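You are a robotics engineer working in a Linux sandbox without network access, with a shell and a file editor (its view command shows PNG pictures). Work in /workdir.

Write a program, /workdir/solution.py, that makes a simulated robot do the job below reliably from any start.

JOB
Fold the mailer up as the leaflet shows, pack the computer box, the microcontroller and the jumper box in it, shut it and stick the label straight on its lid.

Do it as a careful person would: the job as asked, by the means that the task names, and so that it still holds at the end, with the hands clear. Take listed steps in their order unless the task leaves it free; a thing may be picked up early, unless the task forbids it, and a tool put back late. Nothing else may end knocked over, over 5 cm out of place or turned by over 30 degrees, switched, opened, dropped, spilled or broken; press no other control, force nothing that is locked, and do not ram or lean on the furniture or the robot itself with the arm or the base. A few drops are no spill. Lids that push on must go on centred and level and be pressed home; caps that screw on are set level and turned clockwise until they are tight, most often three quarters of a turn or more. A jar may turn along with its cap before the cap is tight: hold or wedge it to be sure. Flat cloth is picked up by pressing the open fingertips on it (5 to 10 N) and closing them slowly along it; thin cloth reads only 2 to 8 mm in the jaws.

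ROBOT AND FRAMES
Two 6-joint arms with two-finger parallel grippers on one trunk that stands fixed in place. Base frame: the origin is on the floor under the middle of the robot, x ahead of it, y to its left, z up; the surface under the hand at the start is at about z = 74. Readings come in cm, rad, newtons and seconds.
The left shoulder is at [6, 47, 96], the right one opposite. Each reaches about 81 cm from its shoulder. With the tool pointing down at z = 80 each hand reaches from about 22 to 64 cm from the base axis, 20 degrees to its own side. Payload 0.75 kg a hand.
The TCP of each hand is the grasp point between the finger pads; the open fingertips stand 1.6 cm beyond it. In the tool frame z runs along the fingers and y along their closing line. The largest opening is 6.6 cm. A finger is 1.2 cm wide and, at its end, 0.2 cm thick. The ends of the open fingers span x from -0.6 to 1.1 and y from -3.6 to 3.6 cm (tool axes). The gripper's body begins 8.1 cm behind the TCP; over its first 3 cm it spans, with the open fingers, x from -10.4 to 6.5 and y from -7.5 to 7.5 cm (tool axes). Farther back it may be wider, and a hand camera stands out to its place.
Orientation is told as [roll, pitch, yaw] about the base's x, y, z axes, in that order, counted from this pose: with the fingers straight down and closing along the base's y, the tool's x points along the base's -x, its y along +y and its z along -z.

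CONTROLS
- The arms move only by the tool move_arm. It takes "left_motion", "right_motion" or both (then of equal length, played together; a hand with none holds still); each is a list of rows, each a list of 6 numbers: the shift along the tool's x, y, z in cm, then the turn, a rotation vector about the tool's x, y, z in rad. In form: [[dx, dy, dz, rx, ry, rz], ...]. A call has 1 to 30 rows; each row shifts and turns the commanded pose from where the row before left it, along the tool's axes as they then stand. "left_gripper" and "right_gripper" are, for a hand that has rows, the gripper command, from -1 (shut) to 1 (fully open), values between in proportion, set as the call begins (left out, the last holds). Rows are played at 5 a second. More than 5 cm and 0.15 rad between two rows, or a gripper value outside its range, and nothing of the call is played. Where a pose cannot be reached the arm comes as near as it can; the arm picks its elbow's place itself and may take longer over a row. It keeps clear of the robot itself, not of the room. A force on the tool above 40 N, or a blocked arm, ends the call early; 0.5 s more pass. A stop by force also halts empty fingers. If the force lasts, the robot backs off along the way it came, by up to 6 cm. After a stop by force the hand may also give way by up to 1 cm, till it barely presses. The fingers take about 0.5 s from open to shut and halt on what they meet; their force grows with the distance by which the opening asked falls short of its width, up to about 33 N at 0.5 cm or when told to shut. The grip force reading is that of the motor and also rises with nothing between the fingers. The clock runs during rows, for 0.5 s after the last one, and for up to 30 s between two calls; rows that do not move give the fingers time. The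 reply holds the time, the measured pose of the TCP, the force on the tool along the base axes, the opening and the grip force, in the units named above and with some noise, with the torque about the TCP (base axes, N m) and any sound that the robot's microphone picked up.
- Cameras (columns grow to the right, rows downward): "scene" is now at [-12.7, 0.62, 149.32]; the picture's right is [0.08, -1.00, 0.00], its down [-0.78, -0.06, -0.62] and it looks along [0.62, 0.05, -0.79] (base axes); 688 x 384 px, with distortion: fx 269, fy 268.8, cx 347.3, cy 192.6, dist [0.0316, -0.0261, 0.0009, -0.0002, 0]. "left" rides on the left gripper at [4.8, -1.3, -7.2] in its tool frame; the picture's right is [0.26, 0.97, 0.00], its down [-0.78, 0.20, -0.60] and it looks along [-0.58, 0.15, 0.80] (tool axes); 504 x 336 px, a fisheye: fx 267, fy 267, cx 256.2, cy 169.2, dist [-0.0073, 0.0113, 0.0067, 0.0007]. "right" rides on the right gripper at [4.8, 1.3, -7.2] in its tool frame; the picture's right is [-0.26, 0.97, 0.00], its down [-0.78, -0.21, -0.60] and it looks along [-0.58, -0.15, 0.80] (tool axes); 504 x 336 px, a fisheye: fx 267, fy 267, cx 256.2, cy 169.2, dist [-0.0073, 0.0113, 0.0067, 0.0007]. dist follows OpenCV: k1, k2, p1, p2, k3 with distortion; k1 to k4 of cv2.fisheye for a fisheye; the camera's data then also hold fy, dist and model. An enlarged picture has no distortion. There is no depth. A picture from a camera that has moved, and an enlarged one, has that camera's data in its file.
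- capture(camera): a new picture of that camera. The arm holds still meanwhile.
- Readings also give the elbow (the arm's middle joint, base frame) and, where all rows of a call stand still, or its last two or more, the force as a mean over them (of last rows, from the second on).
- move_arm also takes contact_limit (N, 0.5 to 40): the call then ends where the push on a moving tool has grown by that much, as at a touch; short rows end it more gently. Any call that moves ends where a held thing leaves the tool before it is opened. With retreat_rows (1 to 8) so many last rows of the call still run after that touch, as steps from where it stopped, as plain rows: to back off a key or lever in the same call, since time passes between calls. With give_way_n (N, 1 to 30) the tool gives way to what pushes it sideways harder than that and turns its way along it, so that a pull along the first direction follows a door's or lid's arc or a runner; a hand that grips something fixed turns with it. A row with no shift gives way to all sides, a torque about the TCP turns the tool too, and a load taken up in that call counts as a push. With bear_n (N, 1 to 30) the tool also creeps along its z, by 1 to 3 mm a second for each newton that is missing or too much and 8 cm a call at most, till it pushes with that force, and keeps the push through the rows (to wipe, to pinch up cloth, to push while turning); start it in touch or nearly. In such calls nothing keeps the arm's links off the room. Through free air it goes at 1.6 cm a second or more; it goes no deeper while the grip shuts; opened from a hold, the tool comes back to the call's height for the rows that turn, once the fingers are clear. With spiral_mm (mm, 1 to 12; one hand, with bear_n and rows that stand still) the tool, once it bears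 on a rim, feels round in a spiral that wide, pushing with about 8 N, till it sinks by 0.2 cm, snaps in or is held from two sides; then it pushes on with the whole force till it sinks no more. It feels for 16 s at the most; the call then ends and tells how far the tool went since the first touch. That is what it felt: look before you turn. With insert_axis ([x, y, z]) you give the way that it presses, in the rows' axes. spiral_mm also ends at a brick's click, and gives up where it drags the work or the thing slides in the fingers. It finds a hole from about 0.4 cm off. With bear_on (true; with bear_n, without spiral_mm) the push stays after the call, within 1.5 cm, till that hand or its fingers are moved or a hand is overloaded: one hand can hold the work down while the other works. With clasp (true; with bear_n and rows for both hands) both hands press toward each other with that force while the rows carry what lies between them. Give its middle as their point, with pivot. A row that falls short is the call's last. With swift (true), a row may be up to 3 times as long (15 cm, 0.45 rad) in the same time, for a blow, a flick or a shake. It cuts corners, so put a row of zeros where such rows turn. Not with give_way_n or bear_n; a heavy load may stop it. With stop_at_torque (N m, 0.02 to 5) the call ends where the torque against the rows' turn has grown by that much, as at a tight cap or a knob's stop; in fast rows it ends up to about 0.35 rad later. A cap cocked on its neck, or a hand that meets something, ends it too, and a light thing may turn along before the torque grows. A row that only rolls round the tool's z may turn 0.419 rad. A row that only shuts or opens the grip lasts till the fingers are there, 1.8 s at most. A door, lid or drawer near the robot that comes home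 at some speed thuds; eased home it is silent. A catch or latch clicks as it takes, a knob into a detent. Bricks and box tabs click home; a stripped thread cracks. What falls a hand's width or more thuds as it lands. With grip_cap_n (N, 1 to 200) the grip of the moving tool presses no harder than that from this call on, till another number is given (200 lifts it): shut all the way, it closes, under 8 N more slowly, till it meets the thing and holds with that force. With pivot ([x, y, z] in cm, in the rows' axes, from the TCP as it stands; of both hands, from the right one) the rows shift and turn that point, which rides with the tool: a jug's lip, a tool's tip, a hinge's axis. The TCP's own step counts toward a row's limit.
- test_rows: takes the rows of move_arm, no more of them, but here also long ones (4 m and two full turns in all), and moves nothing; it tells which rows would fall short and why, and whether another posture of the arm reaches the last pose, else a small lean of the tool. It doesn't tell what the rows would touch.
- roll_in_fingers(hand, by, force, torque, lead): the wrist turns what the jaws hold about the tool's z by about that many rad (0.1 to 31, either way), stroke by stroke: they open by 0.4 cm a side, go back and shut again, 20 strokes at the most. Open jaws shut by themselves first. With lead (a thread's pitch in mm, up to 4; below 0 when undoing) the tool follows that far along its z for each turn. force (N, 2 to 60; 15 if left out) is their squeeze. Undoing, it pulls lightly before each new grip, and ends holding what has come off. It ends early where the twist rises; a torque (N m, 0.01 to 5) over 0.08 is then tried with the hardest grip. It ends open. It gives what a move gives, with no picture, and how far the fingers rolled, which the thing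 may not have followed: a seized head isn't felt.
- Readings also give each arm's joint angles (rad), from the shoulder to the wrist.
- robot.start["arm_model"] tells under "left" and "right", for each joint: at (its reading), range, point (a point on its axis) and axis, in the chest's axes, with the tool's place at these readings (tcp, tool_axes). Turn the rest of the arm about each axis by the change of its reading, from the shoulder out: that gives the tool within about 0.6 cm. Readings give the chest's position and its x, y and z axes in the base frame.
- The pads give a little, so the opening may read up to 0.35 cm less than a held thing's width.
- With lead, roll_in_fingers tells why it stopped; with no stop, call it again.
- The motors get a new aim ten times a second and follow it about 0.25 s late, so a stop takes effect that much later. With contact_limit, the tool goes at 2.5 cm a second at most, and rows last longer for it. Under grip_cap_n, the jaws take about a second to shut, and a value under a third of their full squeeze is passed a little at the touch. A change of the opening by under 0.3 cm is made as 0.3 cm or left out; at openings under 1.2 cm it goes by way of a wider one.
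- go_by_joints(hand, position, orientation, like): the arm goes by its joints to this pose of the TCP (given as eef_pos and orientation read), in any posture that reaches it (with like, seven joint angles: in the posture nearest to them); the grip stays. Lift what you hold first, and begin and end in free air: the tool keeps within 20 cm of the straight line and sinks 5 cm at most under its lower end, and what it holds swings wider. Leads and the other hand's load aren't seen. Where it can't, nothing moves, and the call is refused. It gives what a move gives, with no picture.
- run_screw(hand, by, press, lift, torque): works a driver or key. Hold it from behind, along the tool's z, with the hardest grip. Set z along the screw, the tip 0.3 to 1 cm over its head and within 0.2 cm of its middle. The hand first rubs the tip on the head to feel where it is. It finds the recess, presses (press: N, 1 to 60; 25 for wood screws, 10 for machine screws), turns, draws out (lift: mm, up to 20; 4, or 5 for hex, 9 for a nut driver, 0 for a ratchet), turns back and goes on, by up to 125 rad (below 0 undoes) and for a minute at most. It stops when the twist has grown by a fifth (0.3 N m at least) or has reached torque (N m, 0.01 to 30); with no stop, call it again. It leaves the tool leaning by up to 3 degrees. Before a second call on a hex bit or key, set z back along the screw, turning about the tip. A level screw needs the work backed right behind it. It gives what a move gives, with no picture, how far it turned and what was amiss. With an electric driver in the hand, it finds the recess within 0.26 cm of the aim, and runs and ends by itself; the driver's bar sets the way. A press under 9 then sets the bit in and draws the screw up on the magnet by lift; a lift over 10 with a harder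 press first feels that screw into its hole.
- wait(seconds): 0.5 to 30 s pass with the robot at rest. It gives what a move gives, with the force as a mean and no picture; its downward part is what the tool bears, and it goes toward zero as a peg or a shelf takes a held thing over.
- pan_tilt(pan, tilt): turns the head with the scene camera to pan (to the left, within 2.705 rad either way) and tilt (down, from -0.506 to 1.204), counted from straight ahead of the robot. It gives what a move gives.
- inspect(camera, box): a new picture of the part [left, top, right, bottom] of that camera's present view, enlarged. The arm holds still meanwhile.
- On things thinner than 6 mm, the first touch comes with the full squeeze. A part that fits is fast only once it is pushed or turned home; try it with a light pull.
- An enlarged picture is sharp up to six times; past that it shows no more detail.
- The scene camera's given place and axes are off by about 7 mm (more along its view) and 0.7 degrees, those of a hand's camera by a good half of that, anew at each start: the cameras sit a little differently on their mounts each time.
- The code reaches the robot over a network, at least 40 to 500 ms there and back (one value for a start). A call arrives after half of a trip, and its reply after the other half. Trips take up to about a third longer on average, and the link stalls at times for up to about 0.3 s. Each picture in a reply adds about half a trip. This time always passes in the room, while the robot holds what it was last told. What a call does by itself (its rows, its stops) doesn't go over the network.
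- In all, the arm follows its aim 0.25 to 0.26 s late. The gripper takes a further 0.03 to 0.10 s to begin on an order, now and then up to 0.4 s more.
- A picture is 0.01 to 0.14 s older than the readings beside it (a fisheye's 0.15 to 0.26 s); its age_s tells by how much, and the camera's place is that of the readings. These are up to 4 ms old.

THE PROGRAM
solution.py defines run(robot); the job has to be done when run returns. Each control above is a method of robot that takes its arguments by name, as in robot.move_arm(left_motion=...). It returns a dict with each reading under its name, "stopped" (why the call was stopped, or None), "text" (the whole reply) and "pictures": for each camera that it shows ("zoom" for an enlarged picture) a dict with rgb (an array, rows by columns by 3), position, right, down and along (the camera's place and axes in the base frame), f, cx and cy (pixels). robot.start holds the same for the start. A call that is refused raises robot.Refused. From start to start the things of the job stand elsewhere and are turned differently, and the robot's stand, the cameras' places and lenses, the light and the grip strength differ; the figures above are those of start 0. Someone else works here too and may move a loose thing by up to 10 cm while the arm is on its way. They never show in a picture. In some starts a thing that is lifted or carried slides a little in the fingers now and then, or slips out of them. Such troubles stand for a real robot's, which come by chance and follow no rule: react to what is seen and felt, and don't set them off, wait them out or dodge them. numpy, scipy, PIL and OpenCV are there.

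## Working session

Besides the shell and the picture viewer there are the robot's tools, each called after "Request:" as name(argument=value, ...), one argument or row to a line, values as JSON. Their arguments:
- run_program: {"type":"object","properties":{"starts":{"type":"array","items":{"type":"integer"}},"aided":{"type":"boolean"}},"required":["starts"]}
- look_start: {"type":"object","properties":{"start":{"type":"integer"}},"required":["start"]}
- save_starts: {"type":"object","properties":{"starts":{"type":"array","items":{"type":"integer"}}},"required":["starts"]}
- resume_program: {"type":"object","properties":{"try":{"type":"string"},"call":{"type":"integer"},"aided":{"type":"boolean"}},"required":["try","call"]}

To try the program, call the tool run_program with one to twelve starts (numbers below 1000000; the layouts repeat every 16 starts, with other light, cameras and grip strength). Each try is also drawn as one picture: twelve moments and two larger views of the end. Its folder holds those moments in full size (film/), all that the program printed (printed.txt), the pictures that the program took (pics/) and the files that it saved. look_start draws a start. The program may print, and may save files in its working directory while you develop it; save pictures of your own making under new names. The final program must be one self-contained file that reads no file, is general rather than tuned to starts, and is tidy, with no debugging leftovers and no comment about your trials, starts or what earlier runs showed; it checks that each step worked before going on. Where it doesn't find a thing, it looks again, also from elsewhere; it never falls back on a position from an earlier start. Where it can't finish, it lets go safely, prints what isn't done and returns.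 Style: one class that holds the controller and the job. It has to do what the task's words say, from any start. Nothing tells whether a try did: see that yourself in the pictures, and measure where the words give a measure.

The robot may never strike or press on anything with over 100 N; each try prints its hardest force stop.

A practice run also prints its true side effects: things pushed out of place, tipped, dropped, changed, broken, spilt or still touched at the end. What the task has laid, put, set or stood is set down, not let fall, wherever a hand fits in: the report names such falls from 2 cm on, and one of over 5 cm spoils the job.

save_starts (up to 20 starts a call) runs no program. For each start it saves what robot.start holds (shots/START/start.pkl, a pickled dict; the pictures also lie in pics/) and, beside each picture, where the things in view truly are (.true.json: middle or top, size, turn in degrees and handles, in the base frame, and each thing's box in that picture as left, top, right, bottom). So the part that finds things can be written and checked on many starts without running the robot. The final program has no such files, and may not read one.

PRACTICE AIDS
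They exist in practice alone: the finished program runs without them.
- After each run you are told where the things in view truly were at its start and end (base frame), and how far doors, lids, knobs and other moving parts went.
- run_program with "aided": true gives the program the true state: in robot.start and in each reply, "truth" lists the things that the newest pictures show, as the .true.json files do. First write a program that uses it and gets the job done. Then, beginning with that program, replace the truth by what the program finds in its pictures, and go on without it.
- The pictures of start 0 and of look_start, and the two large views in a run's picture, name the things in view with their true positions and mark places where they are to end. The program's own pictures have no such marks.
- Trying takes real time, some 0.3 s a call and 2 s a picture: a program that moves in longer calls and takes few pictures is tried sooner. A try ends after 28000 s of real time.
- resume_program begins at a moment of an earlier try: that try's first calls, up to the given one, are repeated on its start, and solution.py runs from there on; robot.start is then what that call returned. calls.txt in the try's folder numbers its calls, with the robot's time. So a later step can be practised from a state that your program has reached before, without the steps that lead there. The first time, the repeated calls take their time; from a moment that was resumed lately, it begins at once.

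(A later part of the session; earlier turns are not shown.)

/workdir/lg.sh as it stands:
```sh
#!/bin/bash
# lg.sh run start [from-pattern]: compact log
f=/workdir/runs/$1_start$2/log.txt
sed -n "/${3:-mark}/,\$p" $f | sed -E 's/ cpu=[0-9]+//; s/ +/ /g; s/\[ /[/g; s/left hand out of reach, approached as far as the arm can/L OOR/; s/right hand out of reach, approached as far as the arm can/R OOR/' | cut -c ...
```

```bash
cd /workdir && cat src/h_shut.py src/j_job.py
```

```text
    # ---- shutting ----

    def hold_goods(self, h):
        """Hold the packed mailer down through the box that lies on top."""
        x, y, z, _ = SLOTS['jumper box']
        options = [((x - 2.2, y), about('x', -h * out) @ lean(0, 10, 180)) for out in (0, 6, 12, 20, 28)]
        self.pin(h, options, 0, 16, z + SIZES['jumper box'][2], (-0.5, 0, 6.5), 0.3)

    def hold_wall(self, h):
        """Hold the mailer down from outside the lid's way, with the flat of a finger on a side wall."""
        for y in (8.25, 7.75, 7.3):
            self.pin(h, [((-0.5, y * h), lean(-90 * h, 68, roll * h)) for roll in (-90, 90)], 0, 10, RIM)
            if self.tip(h)[2] > RIM - 0.8:
                return
            self.unpin(h, (0, 1.5 * h, 6))
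        raise Setback('the finger missed the side wall')

    def crease_tuck(self):
        """Take the tuck from the side and bend it over, no farther than it has to go later: its spring holds the lid."""
        def at(angle, inset=0):
            point = folded('tuck', (27.2, 5.4 + inset, CARD / 2), {**self.angles, 'tuck': angle})
            return self.way(point, about('y', -angle) @ lean(-90, 62, 180), by=vec(0.35, 0, 1.5))

        self.travel(LEFT, at(0, 5), 4)
        self.move({LEFT: at(0)}, speed=7)
        self.move({LEFT: at(0)}, rest=4, grip={LEFT: 0}, grip_cap_n=25)
        if self.width(LEFT) < 0.08:
            self.move({LEFT: [at(0), at(0), at(0, 6)]}, grip={LEFT: 4}, grip_cap_n=200)
            raise Setback('the tuck is not in the hand')
        self.move({LEFT: [at(angle) for angle in np.linspace(0, 100, 9)]}, rest=2)
        self.move({LEFT: [at(angle) for angle in (85, 68, 50)]})
        self.move({LEFT: at(50)}, rest=1, grip={LEFT: 2.5}, grip_cap_n=200)
        self.move({LEFT: at(50, 6)}, speed=10)
        self.angles['tuck'] = 48

    def fold_wing(self, h):
        """Push a wing in, so far that it springs back to square."""
        panel = 'wing', h
        first = min(self.angles.get(panel, 0), 30)

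        def at(angle, force=1, gap=0.2, reach=4.0):
            def point(gap, angle):
                return folded(panel, (16.6, (7.64 + reach) * h, -gap), {**self.angles, panel: angle})

            lead = angle + np.interp(angle, [90, 140], [0, 22])
            push = force * np.interp(angle, [0, 20, 60, 125, 158], [0, 2, 2.5, 3, 6]) * (point(0, lead) - point(1, lead))
            return self.way(point(gap, angle), lean(-90 * h, np.interp(angle, [0, 100], [45, 68]), -90 * h), push, vec(-0.15, 0, 1.6))

        self.travel(h, at(first, 0, 3, 9), 0)
        self.move({h: at(first, 0, 3)})
        self.move({h: [at(angle) for angle in np.linspace(first, 158, 12)]}, speed=6, rest=1)
        self.call('wait', seconds=10)
        self.move({h: [at(angle, 0) for angle in (125, 100, 80)] + [at(80, 0, 4)]}, speed=10)
        self.angles[panel] = 90

    def shut_lid(self):
        """With one finger on the tuck and one on the lid, lead the tuck in behind the front wall, then press the lid down."""
        def face(panel, x, lid, tuck):
            angles = {**self.angles, 'lid': lid, 'tuck': tuck}
            point, deeper = (folded(panel, (x, 0, z), angles) for z in (0, 1))
            return point, deeper - point

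        def axes(lid, tilt):
            return about('x', np.interp(lid, [0, 62], [-42, -12])) @ lean(0, tilt, 90)

        def on_tuck(lid, tuck, tilt, width, along=4.0, gap=0):
            point, inward = face('tuck', 23 + along, lid, tuck)
            push = (tuck - 50) / 19 * inward + np.interp(lid, [12, 30], [0, 1.8]) * face('lid', 20, lid, tuck)[1]
            return self.way(point - gap * inward, axes(lid, tilt), push, vec(0.7, -width / 2 - 0.05, 1.6))

        def on_lid(lid, tilt, along, force=2, gap=0):
            point, inward = face('lid', 11.97 + along, lid, 90)
            return self.way(point - gap * inward, axes(lid, tilt), force * inward, vec(0.7, 2.45, 1.6))

        first = self.angles.get('lid', 0)
        if first < 25:
            self.travel(LEFT, on_tuck(0, 50, -7, 6, gap=3), 6)
            self.move({LEFT: on_tuck(0, 50, -7, 6, gap=1)})
            self.move({LEFT: [on_tuck(*step, 6) for step in ((0, 55, -8), (5, 75, -12), (12, 95, -10))]}, speed=4)
            self.move({LEFT: on_tuck(14, 97, -8, 4.7)}, grip={LEFT: 4.7}, speed=2, rest=1)
            self.move({LEFT: [on_tuck(*step, 4.7) for step in ((20, 100, -3), (30, 104, 5), (48, 110, 17))]}, speed=4)
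        elif first < 65:
            self.travel(LEFT, on_tuck(first, 55, 15, 4.7, gap=3), 4.7)
            self.move({LEFT: [on_tuck(first, tuck, 17, 4.7) for tuck in (55, 75, 95, 110)]}, speed=4)
        if first < 65:
            self.move({LEFT: [on_tuck(*step, 4.7) for step in ((55, 112, 22), (62, 113, 26))]}, speed=3)
            self.move({LEFT: on_tuck(71, 110, 26, 4.7, 3.8)}, speed=3)
            self.move({LEFT: [on_lid(74, 18, 8.2), on_lid(77, 10, 9.3)]}, speed=3)
        else:
            self.travel(LEFT, on_lid(first, 10, 9.3, 0, 3), 4.7)
        self.move({LEFT: [on_lid(84, 8, 9.3), on_lid(90, 8, 9.3, 4), on_lid(92, 8, 9.3, 7)]}, speed=3, rest=1)
        short = self.pose(LEFT)[0][2] - on_lid(92, 8, 9.3)[0][2] + 0.3
        if short > 0.1:
            self.move({LEFT: on_lid(92, 8, 9.3, 7 + 9 * min(short, 1))}, rest=2)
        self.lean_on({RIGHT: 0 * UP})
        self.move({RIGHT: self.goal_way(RIGHT, 0.3 * UP - 5 * self.pose(RIGHT)[1][:, 2])}, speed=5)
        self.call('wait', seconds=15)
        self.move({LEFT: [on_lid(90, 8, 9.3, 0), on_lid(90, 8, 9.3, 0, 5)]}, speed=6)
        self.angles.update({'lid': 90, 'tuck': 90})

    def see_lid(self):
        """Tell from the side how far the lid is down; from the head it looks the same shut and ajar."""
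        self.travel(LEFT, self.way((0, 20, 11), lean(-90, 28, 0)), 6.6)
        cam = self.hand_view(LEFT)
        tint, lit = self.tint(cam, 'card')

        def brown(points):
            return sample(tint * lit, project(cam, self.to_world(points)))

        table, card = (np.median(brown([(x, y, z) for x in range(-4, 5)])) for y, z in ((13, 0), (3, RIM)))
        rim = [(x, y, 0) for x in (21.5, 22.3) for y in np.linspace(-7, -3, 6)]
        raised = [lid for lid in (80, 68, 56) if np.mean(brown(folded('lid', rim, {**self.angles, 'lid': lid})) > 0.3 * table + 0.7 * card) > 0.7]
        if self.angles['lid'] > 45:
            self.angles['lid'] = min(self.angles['lid'], min(raised) - 5) if 80 in raised else 90
        self.angles['tuck'] = 90 if self.angles['lid'] > 70 else 45

    # ---- the job ----

    def persist(self, step, *arguments, tries=4):
        """Do a step, and after a setback clear the hands and do it again."""
        for attempt in range(tries):
            try:
                return step(*arguments)
            except (Setback, self.robot.Refused) as trouble:
                print(f'setback: {trouble}')
                if attempt == tries - 1:
                    raise
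                self.clear_hands()

    def clear_hands(self):
        """Let go of whatever the hands pinch or press on and take them away."""
        for h in NAME:
            try:
                self.lean_on({h: 0 * UP})
                self.move({h: self.goal_way(h)}, rest=2, grip={h: min(6.6, self.width(h) + 1.2)}, grip_cap_n=200)
                if self.tip(h)[2] < 15:
                    self.move({h: self.goal_way(h, 3 * UP - 4 * self.pose(h)[1][:, 2])})
            except (Setback, self.robot.Refused):
                self.resync(h)
            try:
                self.park(h)
            except (Setback, self.robot.Refused):
                self.jump(h)

    def survey(self):
        self.calibrate()
        for name in ITEMS + ['label']:
            self.find(name)
        self.find_strip()
        self.choose_work_place()

    def move_aside(self, name):
        if name not in self.things or self.parking_spot(name) is not None:
            self.find(name)
            spot = self.parking_spot(name)
            if spot is not None:
                self.carry(name, spot, height=2.8)
                self.find(name)

    def stand_wall(self, end):
        ear, wall = ('ear', end, LEFT), ('wall', end)
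        for lifted in (end, -end):
            if not self.angles.get(('wall', lifted)) and self.angles.get(('ear', lifted, LEFT), 0) < 9:
                self.settle()
                self.table[lifted] = self.lift_ear(lifted)
        self.settle({ear: (0, 40)})
        if not self.angles.get(wall) and not self.raise_wall(end, self.table[end]):
            self.angles[ear] = 0
            raise Setback('the fingers missed an ear')
        self.settle({wall: (0, 100), ear: (-30, 30)}, slack=9)
        if self.angles[wall] < 60:
            self.angles.update({wall: 0, ear: 0})
            raise Setback('an end wall did not stay up')

    def turn_ears_in(self, h):
        ears = [('ear', end, h) for end in (BACK, FRONT)]
        doubtful = {('wall', BACK): (60, 95), ears[0]: (-45, 100), ears[1]: (0, 0)}
        self.settle(doubtful)
        for _ in range(3):
            self.hold_floor(-h, brace=not self.is_locked(-h))
            if self.angles[ears[0]] < 28:
                self.draw_ear(h)
            for ear in ears:
                if self.angles[ear] < 77:
                    self.fold_ear(h, ear[1])
            self.unpin(-h, OVER_RIM)
            self.settle(doubtful, slack=1.5)
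            if min(self.angles[ear] for ear in ears) >= 77:
                return
        raise Setback('the ears did not stay in')

    def stand_side(self, h):
        doubtful = {('outer', h): (0, 60), ('inner', h): (0, 60)}
        self.settle(doubtful, slack=1.5)
        if self.angles['outer', h] < 20:
            self.hold_floor(-h)
            self.raise_side(h)
            self.unpin(-h, OVER_RIM)
            self.settle(doubtful, slack=9)
        if self.angles['outer', h] < 20:
            raise Setback('a side panel did not come up')

    def lock_side(self, h):
        self.settle(slack=9)
        self.hold_floor(-h)
        for top in (99, 103, 107):
            leaning = [end for end in (FRONT, BACK) if self.angles['wall', end] < 82]
            for end in leaning:
                self.right_wall(h, end, top)
            if leaning:
                self.park(h)
                self.locate({('wall', BACK): (60, 95)})
        self.roll_side(h)
        self.seat_side(h)
        self.park(h)
        self.unpin(-h, OVER_RIM)
        self.settle({('outer', h): (45, 90)}, slack=9)
        if self.angles['outer', h] < 75:
            self.angles.update({('top', h): 50, ('inner', h): 58})
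            raise Setback('the tabs of a side did not stay in their slots')
        self.angles['outer', h] = 90

    def pack(self, name):
        self.settle(slack=1.5)
        if name in self.things or not self.is_packed(name):
            x, y, z, side = SLOTS[name]
            slot = vec(*self.to_world((x, y, z)), self.place[2])
            for _ in range(3):
                if self.plan_carry(name, self.find(name), slot, side):
                    break
                self.drag_clear(name, slot, side)
            else:
                self.find(name)
            self.carry(name, slot, side)
            self.settle(slack=9)
            if not self.is_packed(name):
                raise Setback(f'the {name} is not in the mailer')
        self.packed.add(name)

    def turn_wing_in(self, h):
        self.settle({('wing', h): (-30, 100)}, slack=1.5)
        self.hold_goods(-h)
        self.fold_wing(h)
        self.park(h)
        self.unpin(-h, (-0.5, 0, 7))
        self.settle({('wing', h): (0, 100)}, slack=9)
        if self.angles['wing', h] < 75:
            raise Setback('a wing did not stay in')

    def shut(self):
        self.settle(slack=1.5 if self.angles.get('lid', 0) < 30 else 9)
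        self.hold_wall(RIGHT)
        self.locate()
        if self.angles.get('tuck', 0) < 20:
            self.crease_tuck()
            self.locate()
        self.shut_lid()
        self.settle({'lid': (0, 90)}, slack=9)
        self.see_lid()
        if self.angles['lid'] < 85:
            raise Setback('the lid did not stay shut')

    def stick_label(self):
        self.settle(slack=2.5)
        self.find('label')
        self.peel_label()
        self.locate()
        self.lay_label()
        self.settle(slack=9)

    def steps(self):
        """The job's steps in order: what each achieves, the method and its arguments."""
        return [('finding the things', self.survey),
                *[(f'moving the {name} out of the way', self.move_aside, name) for name in ITEMS[::-1]],
                ('standing the back wall up', self.stand_wall, BACK), ('standing the front wall up', self.stand_wall, FRONT),
                *[(f'{what} on the {NAME[h]}', step, h) for h in NAME for what, step in (
                    ('folding the ears in', self.turn_ears_in), ('raising the side', self.stand_side), ('locking the side', self.lock_side))],
                *[(f'packing the {name}', self.pack, name) for name in ITEMS],
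                *[(f'folding the {NAME[h]} wing', self.turn_wing_in, h) for h in NAME],
                ('shutting the lid', self.shut), ('sticking the label on', self.stick_label)]

    def run(self):
        steps = self.steps()
        for index, (_, step, *arguments) in enumerate(steps):
            try:
                self.persist(step, *arguments)
            except (Setback, self.robot.Refused):
                self.clear_hands()
                print('Not done:', '; '.join(what for what, *_ in steps[index:]))
                return
        print('The job is done.' if self.label_is_on() else 'Not done: the label does not show straight on the lid.')
```

```bash
cd /workdir && for r in "082 36" "083 28" "084 38"; do echo == $r; ./lg.sh $r . 170 | grep -E "NOTE|setback|BAD|Not done|job is done|mark"; done; echo == 085; ./lg.sh 085 38 . 150 | head -130
```

```text
== 082 36
== mark 417 pack ('microcontroller',) t=890.0
 BAD thing [42.7, -17.6, 81.6] -83.0 0
Not done: the label does not show straight on the lid.
== mark 447 end t=953.3
== 083 28
== mark 390 pack ('computer box',) t=763.0
 BAD thing [53.2, 12.5, 74.8] 174.0 0
 BAD thing [53.2, 12.5, 74.8] 174.0 0
 BAD thing [43.5, -33.3, 81.6] -87.0 0
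Not done: the label does not show straight on the lid.
== mark 426 end t=826.5
== 084 38
== mark 550 shut () t=1057.5
 BAD thing [48.1, -22.2, 81.6] -84.0 0
Not done: the label does not show straight on the lid.
== mark 592 end t=1141.5
== 085
 [585] locate [35.3 4.8 -10. ] err [1. 0. 0.] share 0.60 topL:90/83
 [587] see_lid 59.24085810587043 true 54.7 35.5
== mark 587 shut () t=1136.3
 [589] locate [35.3 4.8 -10. ] err [1. 0. -0.] share 0.61 topL:90/83
 [593] hold_wall tip [-0.73 -8.24 6.66] [-0.8 -4.2 16.1]
 [594] locate [35.3 4.9 -9.9] err [1. -0. 0.1] share 0.58 tuck:45/36 topL:90/83
 w[597] shut_lid:1498 l tip -4.8 0.3 8.0 d -0.3 0.3 -0.5 F -7 8 4 w4.75 | 71 78 92 97 | M 1.0 -0.3 -5.4
 w[599] shut_lid:1500 l tip -4.6 0.3 7.6 d -0.3 0.3 -0.4 F -4 3 4 w4.75 | 73 81 92 97 | M 1.0 -0.3 -6.4
 w[601] shut_lid:1501 l tip -4.8 0.3 6.4 d -0.1 0.3 -0.2 F -3 3 3 w4.75 | 78 81 92 97 | M 1.0 -0.3 -6.4
 w[603] shut_lid:1502 l tip -3.0 0.0 8.7 d 0.1 0.0 -0.3 F -2 3 1 w4.71 | 76 45 92 97 | M 1.0 -0.3 -6.4
 w[605] shut_lid:1505 l tip -3.4 0.1 6.7 d 0.1 0.1 0.1 F -2 3 15 w4.67 | 87 31 92 97 | M 1.0 -0.3 -6.4
 w[607] shut_lid:1508 l tip -3.4 0.1 6.7 d 0.1 0.1 0.1 F -1 4 19 w4.67 | 87 28 92 97 | M 1.0 -0.3 -6.4
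 w[610] shut_lid:1510 r tip -0.8 -12.7 9.0 d -0.0 0.2 0.2 F 2 3 -4 w0.0 | 87 27 92 97 | M 1.0 -0.3 -6.4
 w[613] shut_lid:1512 l tip -3.1 0.1 11.9 d 0.2 0.1 -0.0 F 0 1 -3 w4.67 | 59 37 92 97 | M 0.9 -0.2 -6.4
 [594-613] shut_lid M [35.2, 4.7] -16.0 {'lid': 59, 'tuck flap': 37}
 [617] locate [36.2 4.6 -16.1] err [1. -0.1 -0.1] share 0.57 topL:90/83
 [619] see_lid 59.307056471559825 true 54.7 37.8
setback: the lid did not stay shut
 at shut:1747 < persist:1609
 setback M [35.2, 4.7] -16.0 {'lid': 55}
 [627] locate [36.2 4.7 -16.2] err [1. -0. -0.2] share 0.62 topL:90/83
 [631] hold_wall tip [-0.83 -8.49 6.47] [0.6 -1. 14.7]
 [632] locate [36.2 4.8 -16.1] err [0.9 -0. -0.1] share 0.64 tuck:45/38
 w[635] shut_lid:1498 l tip -4.6 0.3 8.1 d -0.0 0.3 -0.5 F -8 8 3 w4.75 | 70 74 92 97 | M 1.4 -0.5 -7.2
 w[637] shut_lid:1500 l tip -4.4 0.4 7.6 d 0.1 0.4 -0.4 F -2 2 3 w4.71 | 73 78 92 97 | M 1.5 -0.5 -7.2
 w[639] shut_lid:1501 l tip -4.5 0.4 6.4 d 0.2 0.3 -0.3 F -2 2 3 w4.71 | 79 76 92 97 | M 1.5 -0.5 -7.2
 w[641] shut_lid:1502 l tip -3.0 -0.0 8.8 d 0.0 -0.0 -0.2 F -3 4 2 w4.71 | 76 45 92 97 | M 1.5 -0.5 -7.2
 w[643] shut_lid:1505 l tip -3.4 0.2 6.7 d 0.1 0.1 0.1 F -1 2 15 w4.67 | 87 30 92 97 | M 1.5 -0.5 -7.2
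 w[645] shut_lid:1508 l tip -3.3 0.1 6.7 d 0.1 0.1 0.1 F -1 2 18 w4.71 | 88 26 92 97 | M 1.5 -0.5 -7.2
 w[648] shut_lid:1510 r tip -1.0 -13.1 8.8 d 0.0 0.1 0.1 F 3 3 -4 w0.0 | 88 26 92 97 | M 1.5 -0.5 -7.2
 w[651] shut_lid:1512 l tip -3.1 0.0 11.9 d 0.2 -0.0 -0.0 F 0 -0 -3 w4.67 | 59 37 92 97 | M 1.4 -0.5 -7.2
 [632-651] shut_lid M [36.6, 4.3] -23.0 {'lid': 59}
 [655] locate [37.6 4.3 -23.4] err [1. -0. -0.4] share 0.54 tuck:90/37 topL:90/83
 BAD place
 [656] locate [37.6 4.3 -23.4] err [1. -0. -0.4] share 0.56 tuck:90/37 topL:90/83
 [657] locate [37.6 4.3 -23.4] err [1. -0. -0.4] share 0.54 tuck:90/37 topL:90/83
 BAD place
 [659] see_lid 63 true 58.7 36.8
setback: the lid did not stay shut
 at shut:1747 < persist:1609
 setback M [36.6, 4.3] -23.0 {}
 [667] locate [37.6 4.3 -23.4] err [1. -0. -0.4] share 0.58 tuck:45/37 topL:90/83
 [671] hold_wall tip [-0.55 -8.29 6.67] [0.3 -2.1 12.5]
 [672] locate [37.6 4.4 -23.4] err [1. 0.1 -0.4] share 0.55 lid:63/55 tuck:45/37
 BAD place
 [673] locate [37.6 4.3 -23.5] err [1. 0. -0.5] share 0.55 lid:63/55 tuck:45/37 topL:90/83
 [674] locate [37.6 4.3 -23.4] err [1. 0. -0.4] share 0.51 lid:63/55 tuck:45/37 topL:90/83
 BAD place
 w[677] shut_lid:1498 l tip -4.8 0.1 7.5 d -0.2 0.2 -0.4 F -7 8 2 w4.75 | 74 76 92 97 | M 0.9 -0.6 -5.9
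 w[679] shut_lid:1500 l tip -4.5 0.1 7.7 d -0.2 0.1 -0.3 F -4 2 4 w4.75 | 74 80 92 97 | M 1.0 -0.6 -5.9
 w[681] shut_lid:1501 l tip -4.8 0.2 6.4 d -0.1 0.2 -0.2 F -2 2 3 w4.71 | 80 77 92 97 | M 1.0 -0.6 -5.9
 w[683] shut_lid:1502 l tip -3.0 0.1 8.8 d 0.1 0.1 -0.2 F -3 3 2 w4.71 | 75 45 92 97 | M 1.0 -0.6 -5.9
 w[685] shut_lid:1505 l tip -3.4 0.3 6.7 d 0.1 0.3 0.1 F -2 4 16 w4.67 | 87 30 92 97 | M 1.0 -0.6 -5.9
 w[687] shut_lid:1508 l tip -3.4 0.3 6.6 d 0.1 0.3 0.0 F -4 5 20 w4.67 | 88 26 92 97 | M 1.0 -0.6 -5.9
 w[690] shut_lid:1510 r tip -0.6 -12.8 8.9 d -0.1 0.3 0.1 F 1 3 -5 w0.0 | 88 25 92 97 | M 1.0 -0.6 -5.9
 w[693] shut_lid:1512 l tip -3.2 0.1 12.1 d 0.1 0.0 0.2 F 0 0 -3 w4.67 | 58 36 92 97 | M 0.9 -0.7 -6.9
 [674-693] shut_lid M [37.5, 3.7] -30.0 {}
 [697] locate [38.5 3.7 -29.5] err [1. 0. 0.5] share 0.56 tuck:90/37 topL:90/83
 [699] see_lid 59.55859113968444 true 54.8 36.9
setback: the lid did not stay shut
 at shut:1747 < persist:1609 < persist:1905 < run:1772
 setback M [37.5, 3.7] -30.0 {'lid': 55}
Not done: shutting the lid
== mark 706 end t=1342.1
```

View /workdir/runs/085_start38/film.png

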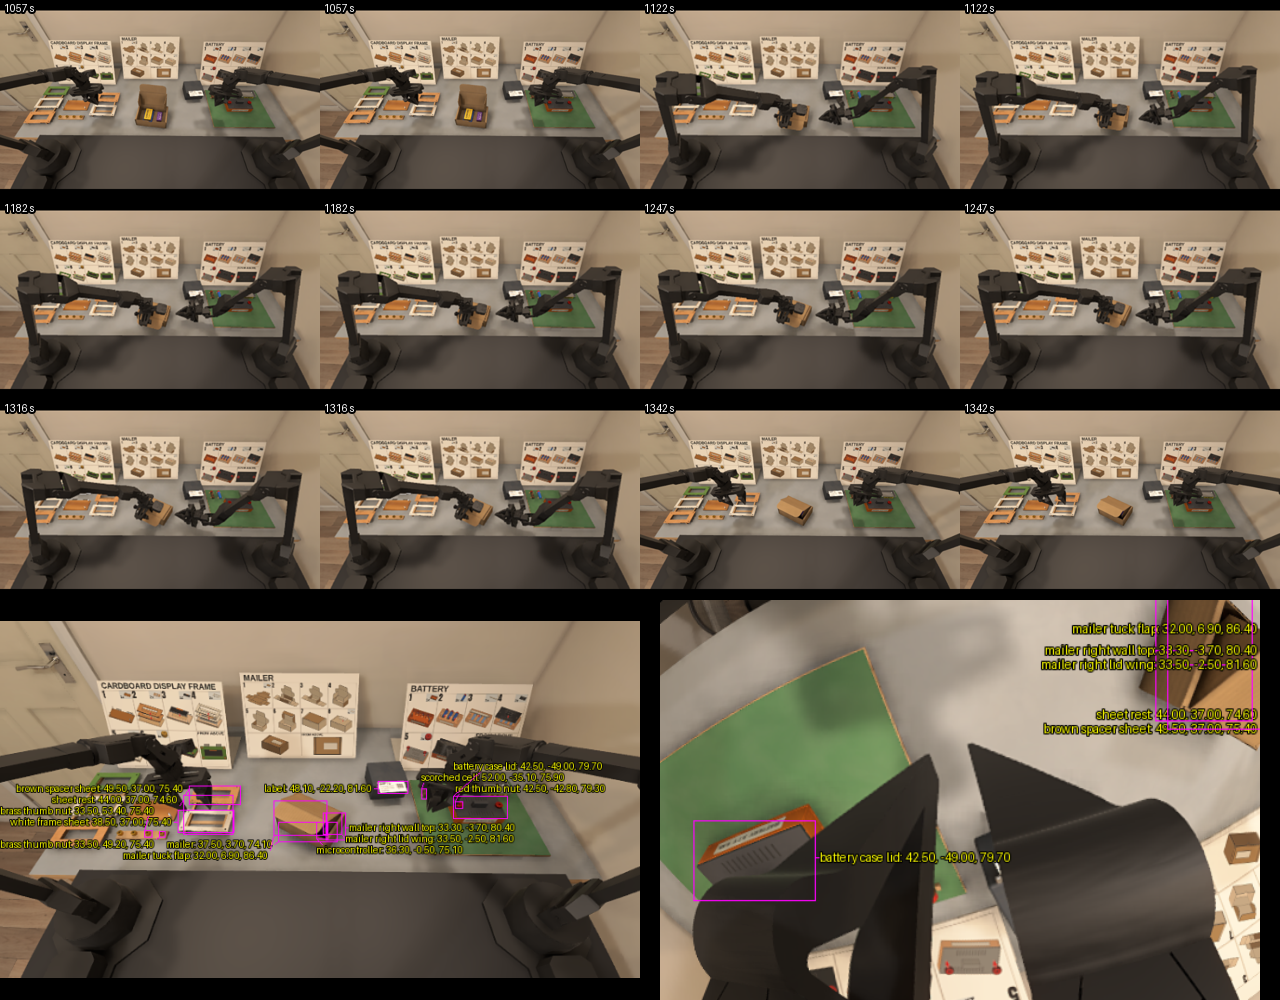

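```bash
cd /workdir && cat src/a_head.py src/b_arm.py
```

```text
"""Fold a mailer, pack three boxes in it, shut it and label it.

Lengths are in cm, angles in degrees unless they are joint angles. The mailer's frame has its origin on the table under
the middle of the base, x toward the lid and y to the left. A hand is named by its side: +1 is left, -1 is right.
"""
import itertools
import re

import cv2
import numpy as np
from scipy.ndimage import map_coordinates
from scipy.optimize import least_squares
from scipy.spatial.transform import Rotation

LEFT, RIGHT = 1, -1
BACK, FRONT = 1, -1
NAME = {LEFT: 'left', RIGHT: 'right'}
TABLE = 74.0
JOINTS = [0, 1, 3, 4, 5, 6]
DOWN = np.diag([-1.0, 1.0, -1.0])
TIP = np.array([0.25, 0.0, 1.6])
UP = np.array([0.0, 0.0, 1.0])
STIFFNESS = np.array([80.0, 190, 260, 130, 100, 50])
HAND_PARTS = [((-3.2, -7.6, -10), (2, 7.6, -7.7)), ((2, -2.7, -9.6), (6.4, 2.7, -7.3)),
              ((-10.4, -2.6, -14), (-4, 2.6, -10)), ((-4, -2.6, -22), (2.5, 2.6, -10))]
DECK = (-50, -60, 77.2), (17.8, 60, 83.2)
HAND_ROOM = [(-10, 12.3, 8, 17.8), (-8, 8.5, 8, 25), (-7.5, 7.5, -25.3, -8), (-9.5, 10, -17, -8)]
MAT_LOAD = [(0, 1.2), (3.5, 3.2), (10.3, 7.2)]
TINTS = {'card': ((1, 0, -1), 0.13), 'computer box': ((-1, 0, 1), 0.09), 'microcontroller': ((0.7, -1.4, 0.7), 0.09),
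         'jumper box': ((-0.35, 1.35, -1), 0.135), 'mat': ((-0.7, 1.4, -0.7), 0.08)}
GRID = np.stack(np.meshgrid(np.arange(-10, 85, 0.5), np.arange(-70, 70, 0.5), indexing='ij'), -1)
SIZES = {'computer box': (8.8, 5.7, 1.7), 'jumper box': (7.6, 4.0, 1.6), 'microcontroller': (6.2, 3.0, 1.6),
         'feeder': (12.0, 11.8, 7.5), 'label': (8.8, 4.4, 0.0)}
SLOTS = {'computer box': (0.4, 2.2, 0.3, 6), 'microcontroller': (0.4, -3.6, 0.3, -6), 'jumper box': (0.4, 1.8, 2.0, 0)}
ITEMS = list(SLOTS)
GRIP_HEIGHT = 0.6
LABEL_GRIP, LABEL_PLACE = (-1.3, -3.4, 15), (0.0, -2.05)

CARD = 0.3
RIM = 6.6
OVER_RIM = (-2.5, 0, 9.5)
HALF_OUTLINE = [(-11.97, 1.6), (-11.97, 8.5), (-11.65, 8.5), (-11.65, 11.4), (-10.3, 13.65), (-5.85, 13.65), (-5.6, 13.7),
                (-5.6, 15.8), (-5.35, 15.8), (-5.2, 21.95), (-3.9, 21.95), (-3.9, 22.2), (-2.1, 22.2), (-2.1, 21.95),
                (2.1, 21.95), (2.1, 22.2), (3.9, 22.2), (3.9, 21.95), (5.2, 21.95), (5.35, 15.8), (5.6, 15.8), (5.6, 13.7),
                (5.85, 13.65), (10.3, 13.65), (11.65, 11.4), (11.65, 8.5), (11.97, 8.5), (12.2, 7.64), (12.8, 9.7),
                (14.6, 11.7), (17.0, 13.0), (20.2, 13.0), (22.8, 7.64), (23.0, 7.2), (27.5, 7.2), (28.6, 6.0), (28.6, 0.0)]
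OUTLINE = np.array(HALF_OUTLINE + [(x, -y) for x, y in HALF_OUTLINE[::-1]])
FLUTED = {('wall', FRONT): [(-11.97, -8.3), (-11.97, 8.3)],
          **{('ear', FRONT, h): [(-11.65, 8.7 * h), (-11.65, 11.4 * h), (-10.3, 13.65 * h)] for h in NAME}}


def panel_tree():
    """For each panel of the blank: its parent, a point on its crease, the axis it folds about and its corners when flat."""
    def span(x0, x1, y0, y1):
        return [(x0, y0), (x1, y0), (x1, y1), (x0, y1)]

    tree = {'base': (None, (0, 0), (0, 0), span(-5.67, 5.67, -8.83, 8.83))}
    for end in (BACK, FRONT):
        tree['wall', end] = 'base', (5.67 * end, 0), (0, -end), span(5.67 * end, 11.97 * end, -8.5, 8.5)
    tree['lid'] = ('wall', BACK), (11.97, 0), (0, -1), span(11.97, 23.0, -7.64, 7.64)
    tree['tuck'] = 'lid', (23.0, 0), (0, -1), [(23.0, -7.2), (27.5, -7.2), (28.6, -6.0), (28.6, 6.0), (27.5, 7.2), (23.0, 7.2)]
    for h in NAME:
        for end in (BACK, FRONT):
            ear = [(5.85, 8.5), (11.65, 8.5), (11.65, 11.4), (10.3, 13.65), (5.85, 13.65)]
            tree['ear', end, h] = ('wall', end), (0, 8.5 * h), (h, 0), [(x * end, y * h) for x, y in ear]
        tree['outer', h] = 'base', (0, 8.83 * h), (h, 0), span(-5.6, 5.6, 8.83 * h, 15.13 * h)
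        tree['top', h] = ('outer', h), (0, 15.13 * h), (h, 0), span(-5.6, 5.6, 15.13 * h, 15.83 * h)
        tree['inner', h] = ('top', h), (0, 15.83 * h), (h, 0), span(-5.3, 5.3, 15.83 * h, 21.95 * h)
        wing = [(12.2, 7.64), (22.8, 7.64), (20.2, 13.0), (17.0, 13.0), (14.6, 11.7), (12.8, 9.7)]
        tree['wing', h] = 'lid', (0, 7.64 * h), (h, 0), [(x, y * h) for x, y in wing]
    return tree


PANELS = panel_tree()


def vec(*values):
    return np.array(values, float)


def unit(v):
    return np.asarray(v, float) / np.linalg.norm(v)


def rot(v):
    return cv2.Rodrigues(np.asarray(v, float))[0]


def rotvec(R):
    return cv2.Rodrigues(np.asarray(R, float))[0].ravel() if np.trace(R) > -0.9 else Rotation.from_matrix(R).as_rotvec()


def about(axis, degrees):
    return rot(np.eye(3)['xyz'.index(axis)] * np.radians(degrees))


def sind(degrees):
    return np.sin(np.radians(degrees))


def cosd(degrees):
    return np.cos(np.radians(degrees))


def lean(azimuth, tilt, roll=0):
    """Tool axes with the fingers leaning toward an azimuth. At roll 0 they close level, the camera on the lower side."""
    return about('z', azimuth) @ about('y', -tilt) @ DOWN @ about('z', roll)


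def folded(panel, points, angles):
    """Where points of a panel, given as on the flat blank with their height over it, lie when the creases have these angles."""
    points = np.array(points, float)
    while panel != 'base':
        parent, hinge, axis, _ = PANELS[panel]
        hinge = vec(*hinge, CARD / 2)
        points = (points - hinge) @ rot(vec(*axis, 0) * np.radians(angles.get(panel, 0))).T + hinge
        panel = parent
    return points


def slabs(angles):
    """The corners of every panel, under and upper face, in the mailer's frame."""
    return [folded(panel, [(x, y, z) for x, y in PANELS[panel][3] for z in (0, CARD)], angles) for panel in PANELS]


def field(x0, x1, y0, y1):
    return vec((x0, y0, 0), (x1, y0, 0), (x1, y1, 0), (x0, y1, 0))


def corners(name, pose):
    """The corners of a thing whose underside's middle lies at a pose (x, y, z, yaw), those of its underside first."""
    box = np.array([(x, y, z) for z in (0, 2) for x, y in ((1, 1), (-1, 1), (-1, -1), (1, -1))]) * SIZES[name] / 2
    return box @ about('z', pose[3]).T + pose[:3]


def project(cam, points):
    X = (np.atleast_2d(points) - cam['position']) @ cam['axes']
    if cam['fisheye']:
        r = np.hypot(X[:, 0], X[:, 1]) + 1e-9
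        t = np.arctan2(r, X[:, 2])
        xy = X[:, :2] * (t * np.polyval([*cam['dist'][::-1], 1], t * t) / r)[:, None]
    else:
        k1, k2, p1, p2, k3 = cam['dist']
        x, y = (X[:, :2] / np.maximum(X[:, 2:], 1e-3)).T
        r = np.minimum(x * x + y * y, 3)
        g = 1 + r * (k1 + r * (k2 + r * k3))
        xy = np.c_[x * g + 2 * p1 * x * y + p2 * (r + 2 * x * x), y * g + p1 * (r + 2 * y * y) + 2 * p2 * x * y]
    return xy * cam['focus'] + cam['centre']


def shifted(cam, change, pivot=None):
    """The camera, turned about a pivot (itself by default) by change[3:] and shifted by change[:3]."""
    R = rot(change[3:6])
    pivot = cam['position'] if pivot is None else pivot
    return dict(cam, position=pivot + R @ (cam['position'] - pivot) + change[:3], axes=R @ cam['axes'])


def sample(image, pixels):
    return map_coordinates(image, [pixels[..., 1], pixels[..., 0]], order=1, mode='nearest')


class Setback(Exception):
    """A step that did not work out."""


class MailerJob:
    def __init__(self, robot):
        self.robot = robot
        self.reading = dict(robot.start)
        self.chain = {h: self.read_chain(h) for h in NAME}
        self.offset = {h: np.zeros(6) for h in NAME}
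        self.mount = {h: np.zeros(6) for h in NAME}
        self.scene_error = np.zeros(6)
        self.play = {h: np.zeros(6) for h in NAME}
        self.command, self.goal = {}, {}
        for h in NAME:
            self.resync(h)
        self.scene = None
        self.place, self.work_place, self.clear_of_feeder = vec(0, 0, 0), None, None
        self.angles = {}
        self.things = {}
        self.packed = set()
        self.table = {}
        self.strip = -69, 69
        self.card_levels = None
        self.label_grip = vec(*LABEL_GRIP)
        self.clicks = 0

    # ---- arms ----

    def call(self, control, **arguments):
        reply = getattr(self.robot, control)(**arguments)
        self.reading.update(reply)
        self.clicks += sum(line.count('click') for line in reply.get('text', '').splitlines() if line.startswith('heard'))
        return reply

    def read_chain(self, h):
        model, chest = self.reading['arm_model'][NAME[h]], vec(*self.reading['chest position'])
        u, _, w = np.linalg.svd(np.array(model['tool_axes']).T)
        return dict(at=np.array(model['at'])[JOINTS], range=np.array(model['range'])[JOINTS], tcp=model['tcp'] + chest,
                    point=np.array(model['point'])[JOINTS] + chest, axis=[unit(model['axis'][j]) for j in JOINTS], R=u @ w)

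    def forward(self, h, q):
        """TCP, tool axes, joint places and joint axes at these joint angles."""
        chain, R, t, places, axes = self.chain[h], np.eye(3), np.zeros(3), np.empty((6, 3)), np.empty((6, 3))
        for j in range(6):
            places[j], axes[j] = R @ chain['point'][j] + t, R @ chain['axis'][j]
            R = R @ rot(chain['axis'][j] * (q[j] - chain['at'][j]))
            t = places[j] - R @ chain['point'][j]
        return R @ chain['tcp'] + t, R @ chain['R'], places, axes

    def inverse(self, h, p, R, q):
        """The joint angles near q that bring the tool to a pose, or None."""
        low, high = (self.chain[h]['range'] + self.offset[h][:, None] + [0.04, -0.04]).T
        for _ in range(60):
            here, axes_here, places, axes = self.forward(h, q)
            miss = np.r_[p - here, 20 * rotvec(R @ axes_here.T)]
            if miss @ miss < 1e-4:
                break
            J = np.r_[np.cross(axes, here - places).T, 20 * axes.T]
            step = np.linalg.solve(J.T @ J + 0.3 * np.eye(6), J.T @ miss)
            q = np.clip(q + step * min(1, 0.4 / np.abs(step).max()), low, high)
        return q if miss @ miss < 0.01 else None

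    def posture(self, h, p, R, bend=1):
        """Joint angles for a pose, with the wrist bent the usual way (1) or the other (-1), or None."""
        chain = self.chain[h]
        wrist = p - 20 * R[:, 2] - chain['point'][1]
        if np.linalg.norm(wrist) > 59.5:
            return None
        q = vec(np.arctan2(-h * wrist[1], wrist[0]), 0.4, 1.6, 0, 1, 0)
        for _ in range(6):
            _, _, places, axes = self.forward(h, q)
            J = np.cross(axes[:3], places[4] - places[:3]).T
            q[:3] += np.clip(np.linalg.solve(J.T @ J + np.eye(3), J.T @ (p - 20 * R[:, 2] - places[4])), -0.5, 0.5)
        _, _, places, axes = self.forward(h, q)
        forearm = unit(places[4] - places[3])
        hinge = bend * np.cross(forearm, R[:, 2])
        q[3] = np.arctan2(np.cross(axes[4], hinge) @ axes[3], axes[4] @ hinge)
        q[4] = bend * np.arccos(np.clip(forearm @ R[:, 2], -1, 1))
        _, now, _, axes = self.forward(h, q)
        q[5] = rotvec(R @ now.T) @ axes[5]
        return self.inverse(h, p, R, q)

    def joints(self, h):
        return np.array(self.reading[NAME[h] + '_joint angles'])[JOINTS] + self.offset[h]

    def pose(self, h):
        return self.forward(h, self.joints(h))[:2]

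    def force(self, h):
        return vec(*self.reading[NAME[h] + '_contact_force'])

    def width(self, h):
        return self.reading[NAME[h] + '_grip_width']

    def resync(self, h, stopped_at=None):
        """Take the measured pose as the commanded one, as the robot does at a stop; the hand may have sagged since then."""
        turn = Rotation.from_euler('xyz', self.reading[NAME[h] + '_orientation']).as_matrix()
        sag = 0 if stopped_at is None else np.clip(self.forward(h, stopped_at)[0][2] - self.pose(h)[0][2], 0, 0.8)
        self.command[h] = vec(*self.reading[NAME[h] + '_eef_pos']) + sag * UP, turn @ DOWN
        self.goal[h] = self.joints(h), np.zeros(3)

    def anchor(self, h):
        """With the hand at rest in free air, work back from where it is to what it has been commanded."""
        self.goal[h] = self.joints(h), np.zeros(3)
        self.command[h] = self.order(h, *self.goal[h])

    def order(self, h, q, push):
        """The pose to command so that the soft joints come to rest at q while the tool pushes with a force."""
        p, _, places, axes = self.forward(h, q)
        weight = np.zeros(6)
        for mass, middle, count in ((0.8, (places[1] + places[2]) / 2, 2), (0.85, (places[2] + places[4]) / 2, 3),
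                                    (0.95, (places[4] + p) / 2, 6)):
            weight[:count] += mass * 0.0981 * (np.cross(middle - places[:count], [0, 0, -1]) * axes[:count]).sum(1)
        sag = weight * vec(0, 2.45, 2.55, 2.5, 12, 0)
        friction = vec(5.5, 0, 0, 3.3, 3, 5.5) + np.abs(weight) * vec(0, 1.68, 2.25, 0, 0, 0)
        load = np.cross(axes, p - places) @ push / 100
        return self.forward(h, q - self.offset[h] + (friction * self.play[h] - sag) / 1000 + load / STIFFNESS)[:2]

    @staticmethod
    def spot(point, R, push=(0, 0, 0), by=TIP):
        """A waypoint that brings the tool's point `by` to a point and pushes with a force."""
        return point - R @ by, R, vec(*push), by

    def way(self, point, R, push=(0, 0, 0), by=TIP):
        """The same with point, axes and push in the mailer's frame."""
        turn = about('z', self.place[2])
        return self.spot(self.to_world(point), turn @ R, turn @ vec(*push), by)

    def goal_way(self, h, shift=0):
        """A waypoint where a hand was last sent, or beside that."""
        p, R, _, _ = self.forward(h, self.goal[h][0])
        return p + shift, R, np.zeros(3), TIP

    def to_world(self, points, place=None):
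        x, y, yaw = self.place if place is None else place
        return np.asarray(points, float) @ about('z', yaw).T + (x, y, TABLE)

    def to_mailer(self, points):
        return (np.asarray(points, float) - (*self.place[:2], TABLE)) @ about('z', self.place[2])

    def tip(self, h, by=TIP):
        p, R = self.pose(h)
        return self.to_mailer(p + R @ by)

    def move(self, ways, speed=12, turn=0.6, rest=0, **options):
        """Lead the hands through their waypoints on straight lines; the hands keep step with each other."""
        ways = {h: w if isinstance(w, list) else [w] for h, w in ways.items()}
        paths = {h: [self.goal[h]] for h in ways}
        for i in range(max(map(len, ways.values()))):
            legs = {}
            for h, w in ways.items():
                (p, R, _, _), (goal, axes, push, by) = self.forward(h, paths[h][-1][0]), w[min(i, len(w) - 1)]
                legs[h] = p + R @ by, goal + axes @ by, R, rotvec(R.T @ axes), paths[h][-1][1], push, by
            count = max(max(np.linalg.norm(b - a) / speed, np.linalg.norm(swing) / turn, np.linalg.norm(g - f) / 25)
                        for a, b, _, swing, f, g, _ in legs.values())
            count = max(1, int(np.ceil(5 * count - 0.05)))
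            for h, (a, b, R, swing, f, g, by) in legs.items():
                for t in np.arange(1, count + 1) / count:
                    axes = R @ rot(swing * t)
                    q = self.inverse(h, a + (b - a) * t - axes @ by, axes, paths[h][-1][0])
                    if q is None:
                        raise Setback(f'the {NAME[h]} hand cannot reach {(a + (b - a) * t).round(1)}')
                    paths[h].append((q, f + (g - f) * t))
        return self.run_paths({h: path[1:] + path[-1:] * rest for h, path in paths.items()}, **options)

    def swing(self, targets, rest=0, **options):
        """Bring the hands through lists of joint angles in free air, every joint at an even pace."""
        paths = {h: [self.goal[h][0]] for h in targets}
        for stage in zip(*targets.values()):
            count = 1
            for h, q in zip(targets, stage):
                poses = [self.forward(h, a) for a in np.linspace(paths[h][-1], q, 9)]
                count = max(count, np.abs(q - paths[h][-1]).max() / 0.2)
                for (p, R, _, _), (p2, R2, _, _) in zip(poses, poses[1:]):
                    count = max(count, 8 * np.linalg.norm(p2 - p) / 4.2, 8 * np.linalg.norm(rotvec(R.T @ R2)) / 0.14)
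            for h, q in zip(targets, stage):
                paths[h] += list(np.linspace(paths[h][-1], q, int(np.ceil(count)) + 1)[1:])
        return self.run_paths({h: [(q, np.zeros(3)) for q in path[1:] + path[-1:] * rest] for h, path in paths.items()}, **options)

    def past_straight_wrist(self, h, ways):
        """Joint angles for waypoints that may lead close by the wrist's straight position, where its roll would whip round.

        There the wrist bends right through to the other side; the fingertip keeps to its way and the axes give a little."""
        start, plain = self.goal[h][0], [self.posture(h, p, R) for p, R, _, _ in ways]
        last = self.posture(h, *ways[-1][:2], -1)
        if all(q is not None for q in plain):
            wrist = np.array([start] + plain)[:, 3:5]
            if last is None or wrist[:, 1].min() > 0.24 and np.abs(np.diff(wrist[:, 0])).max() < 1:
                return plain
        if last is None:
            raise Setback(f'the {NAME[h]} hand cannot reach {ways[-1][0].round(1)}')
        found = []
        for (p, R, _, by), guess in zip(ways, np.linspace(start, last, len(ways) + 1)[1:]):
            def misses(q):
                here, axes, _, _ = self.forward(h, q)
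                return np.r_[here + axes @ by - p - R @ by, rotvec(R.T @ axes), 0.35 * (q[3] - guess[3])]

            found.append(least_squares(misses, guess, max_nfev=12).x)
        return found

    def glide(self, h, q, push, rows=3, rest=0, **options):
        """Go to joint angles and a push at an even pace."""
        (start, before), rows = self.goal[h], max(rows, int(np.abs(q - self.goal[h][0]).max() / 0.12) + 1)
        steps = [(start + (q - start) * t, before + (push - before) * t) for t in np.arange(1, rows + 1) / rows]
        return self.run_paths({h: steps + steps[-1:] * rest}, **options)

    def set_grip(self, h, width, cap=200, rows=5):
        """Open or shut the fingers while the hand stays as it is."""
        self.run_paths({h: [self.goal[h]] * rows}, grip={h: width}, grip_cap_n=cap)

    def lean_on(self, pushes):
        """Let hands that touch something stay where they are and push with these forces (in the mailer's frame)."""
        turn = about('z', self.place[2])
        return self.run_paths({h: [(self.joints(h), self.goal[h][1] * (1 - t) + t * turn @ push) for t in (0.35, 0.7, 1, 1)]
                               for h, push in pushes.items()})

    def run_paths(self, paths, grip=None, carrying=False, **options):
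        """Play lists of (joint angles, push) as rows. Returns whether they ran to their end."""
        for first in range(0, len(next(iter(paths.values()))), 30):
            arguments = {NAME[h] + '_gripper': float(np.clip(width / 3.3 - 1, -1, 1)) for h, width in (grip or {}).items()}
            for h, path in paths.items():
                rows, (p, R) = [], self.command[h]
                for q, push in path[first:first + 30]:
                    self.play[h] = np.clip(self.play[h] + (q - self.goal[h][0]) / 0.002, -1, 1)
                    self.goal[h] = q, push
                    target, axes = self.order(h, q, push)
                    shift, swing = R.T @ (target - p), rotvec(R.T @ axes)
                    shift *= min(1, 4.9 / (np.linalg.norm(shift) + 1e-9))
                    swing *= min(1, 0.148 / (np.linalg.norm(swing) + 1e-9))
                    rows.append([*map(float, shift), *map(float, swing)])
                    p, R = p + R @ shift, R @ rot(swing)
                arguments[NAME[h] + '_motion'], self.command[h] = rows, (p, R)
            reply = self.call('move_arm', **arguments, **options)
            if reply['stopped']:
                holds = {h: self.goal[h] for h in NAME if h not in paths}
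                done = first + int((re.findall(r'row (\d+)', reply['stopped']) or [1])[0]) - 1
                for h in NAME:
                    self.resync(h, paths[h][max(0, min(done, len(paths[h])) - 1)][0] if h in paths else holds[h][0])
                if carrying or 'left the tool' not in reply['stopped']:
                    return False
                paths = {h: path[min(done, len(path) - 1):] for h, path in paths.items()}
                count = len(next(iter(paths.values())))
                return self.run_paths({**paths, **{h: [goal] * count for h, goal in holds.items()}}, grip, **options)
            if 'out of reach' in reply['text']:
                for h in paths:
                    self.anchor(h)
                return False
        return True

    def jump(self, h, q=None):
        """Go to joint angles, or to a safe place, by the robot's own joint motion; the commanded pose is then exactly known."""
        q = self.posture(h, vec(30, 30 * h, 100), DOWN) if q is None else q
        p, R = self.forward(h, q - self.offset[h])[:2]
        self.call('go_by_joints', hand=NAME[h], position=p.tolist(), like=np.insert(q - self.offset[h], 2, 0).tolist(),
                  orientation=Rotation.from_matrix(R @ DOWN).as_euler('xyz').tolist())
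        self.resync(h)
        self.command[h] = p, R
```

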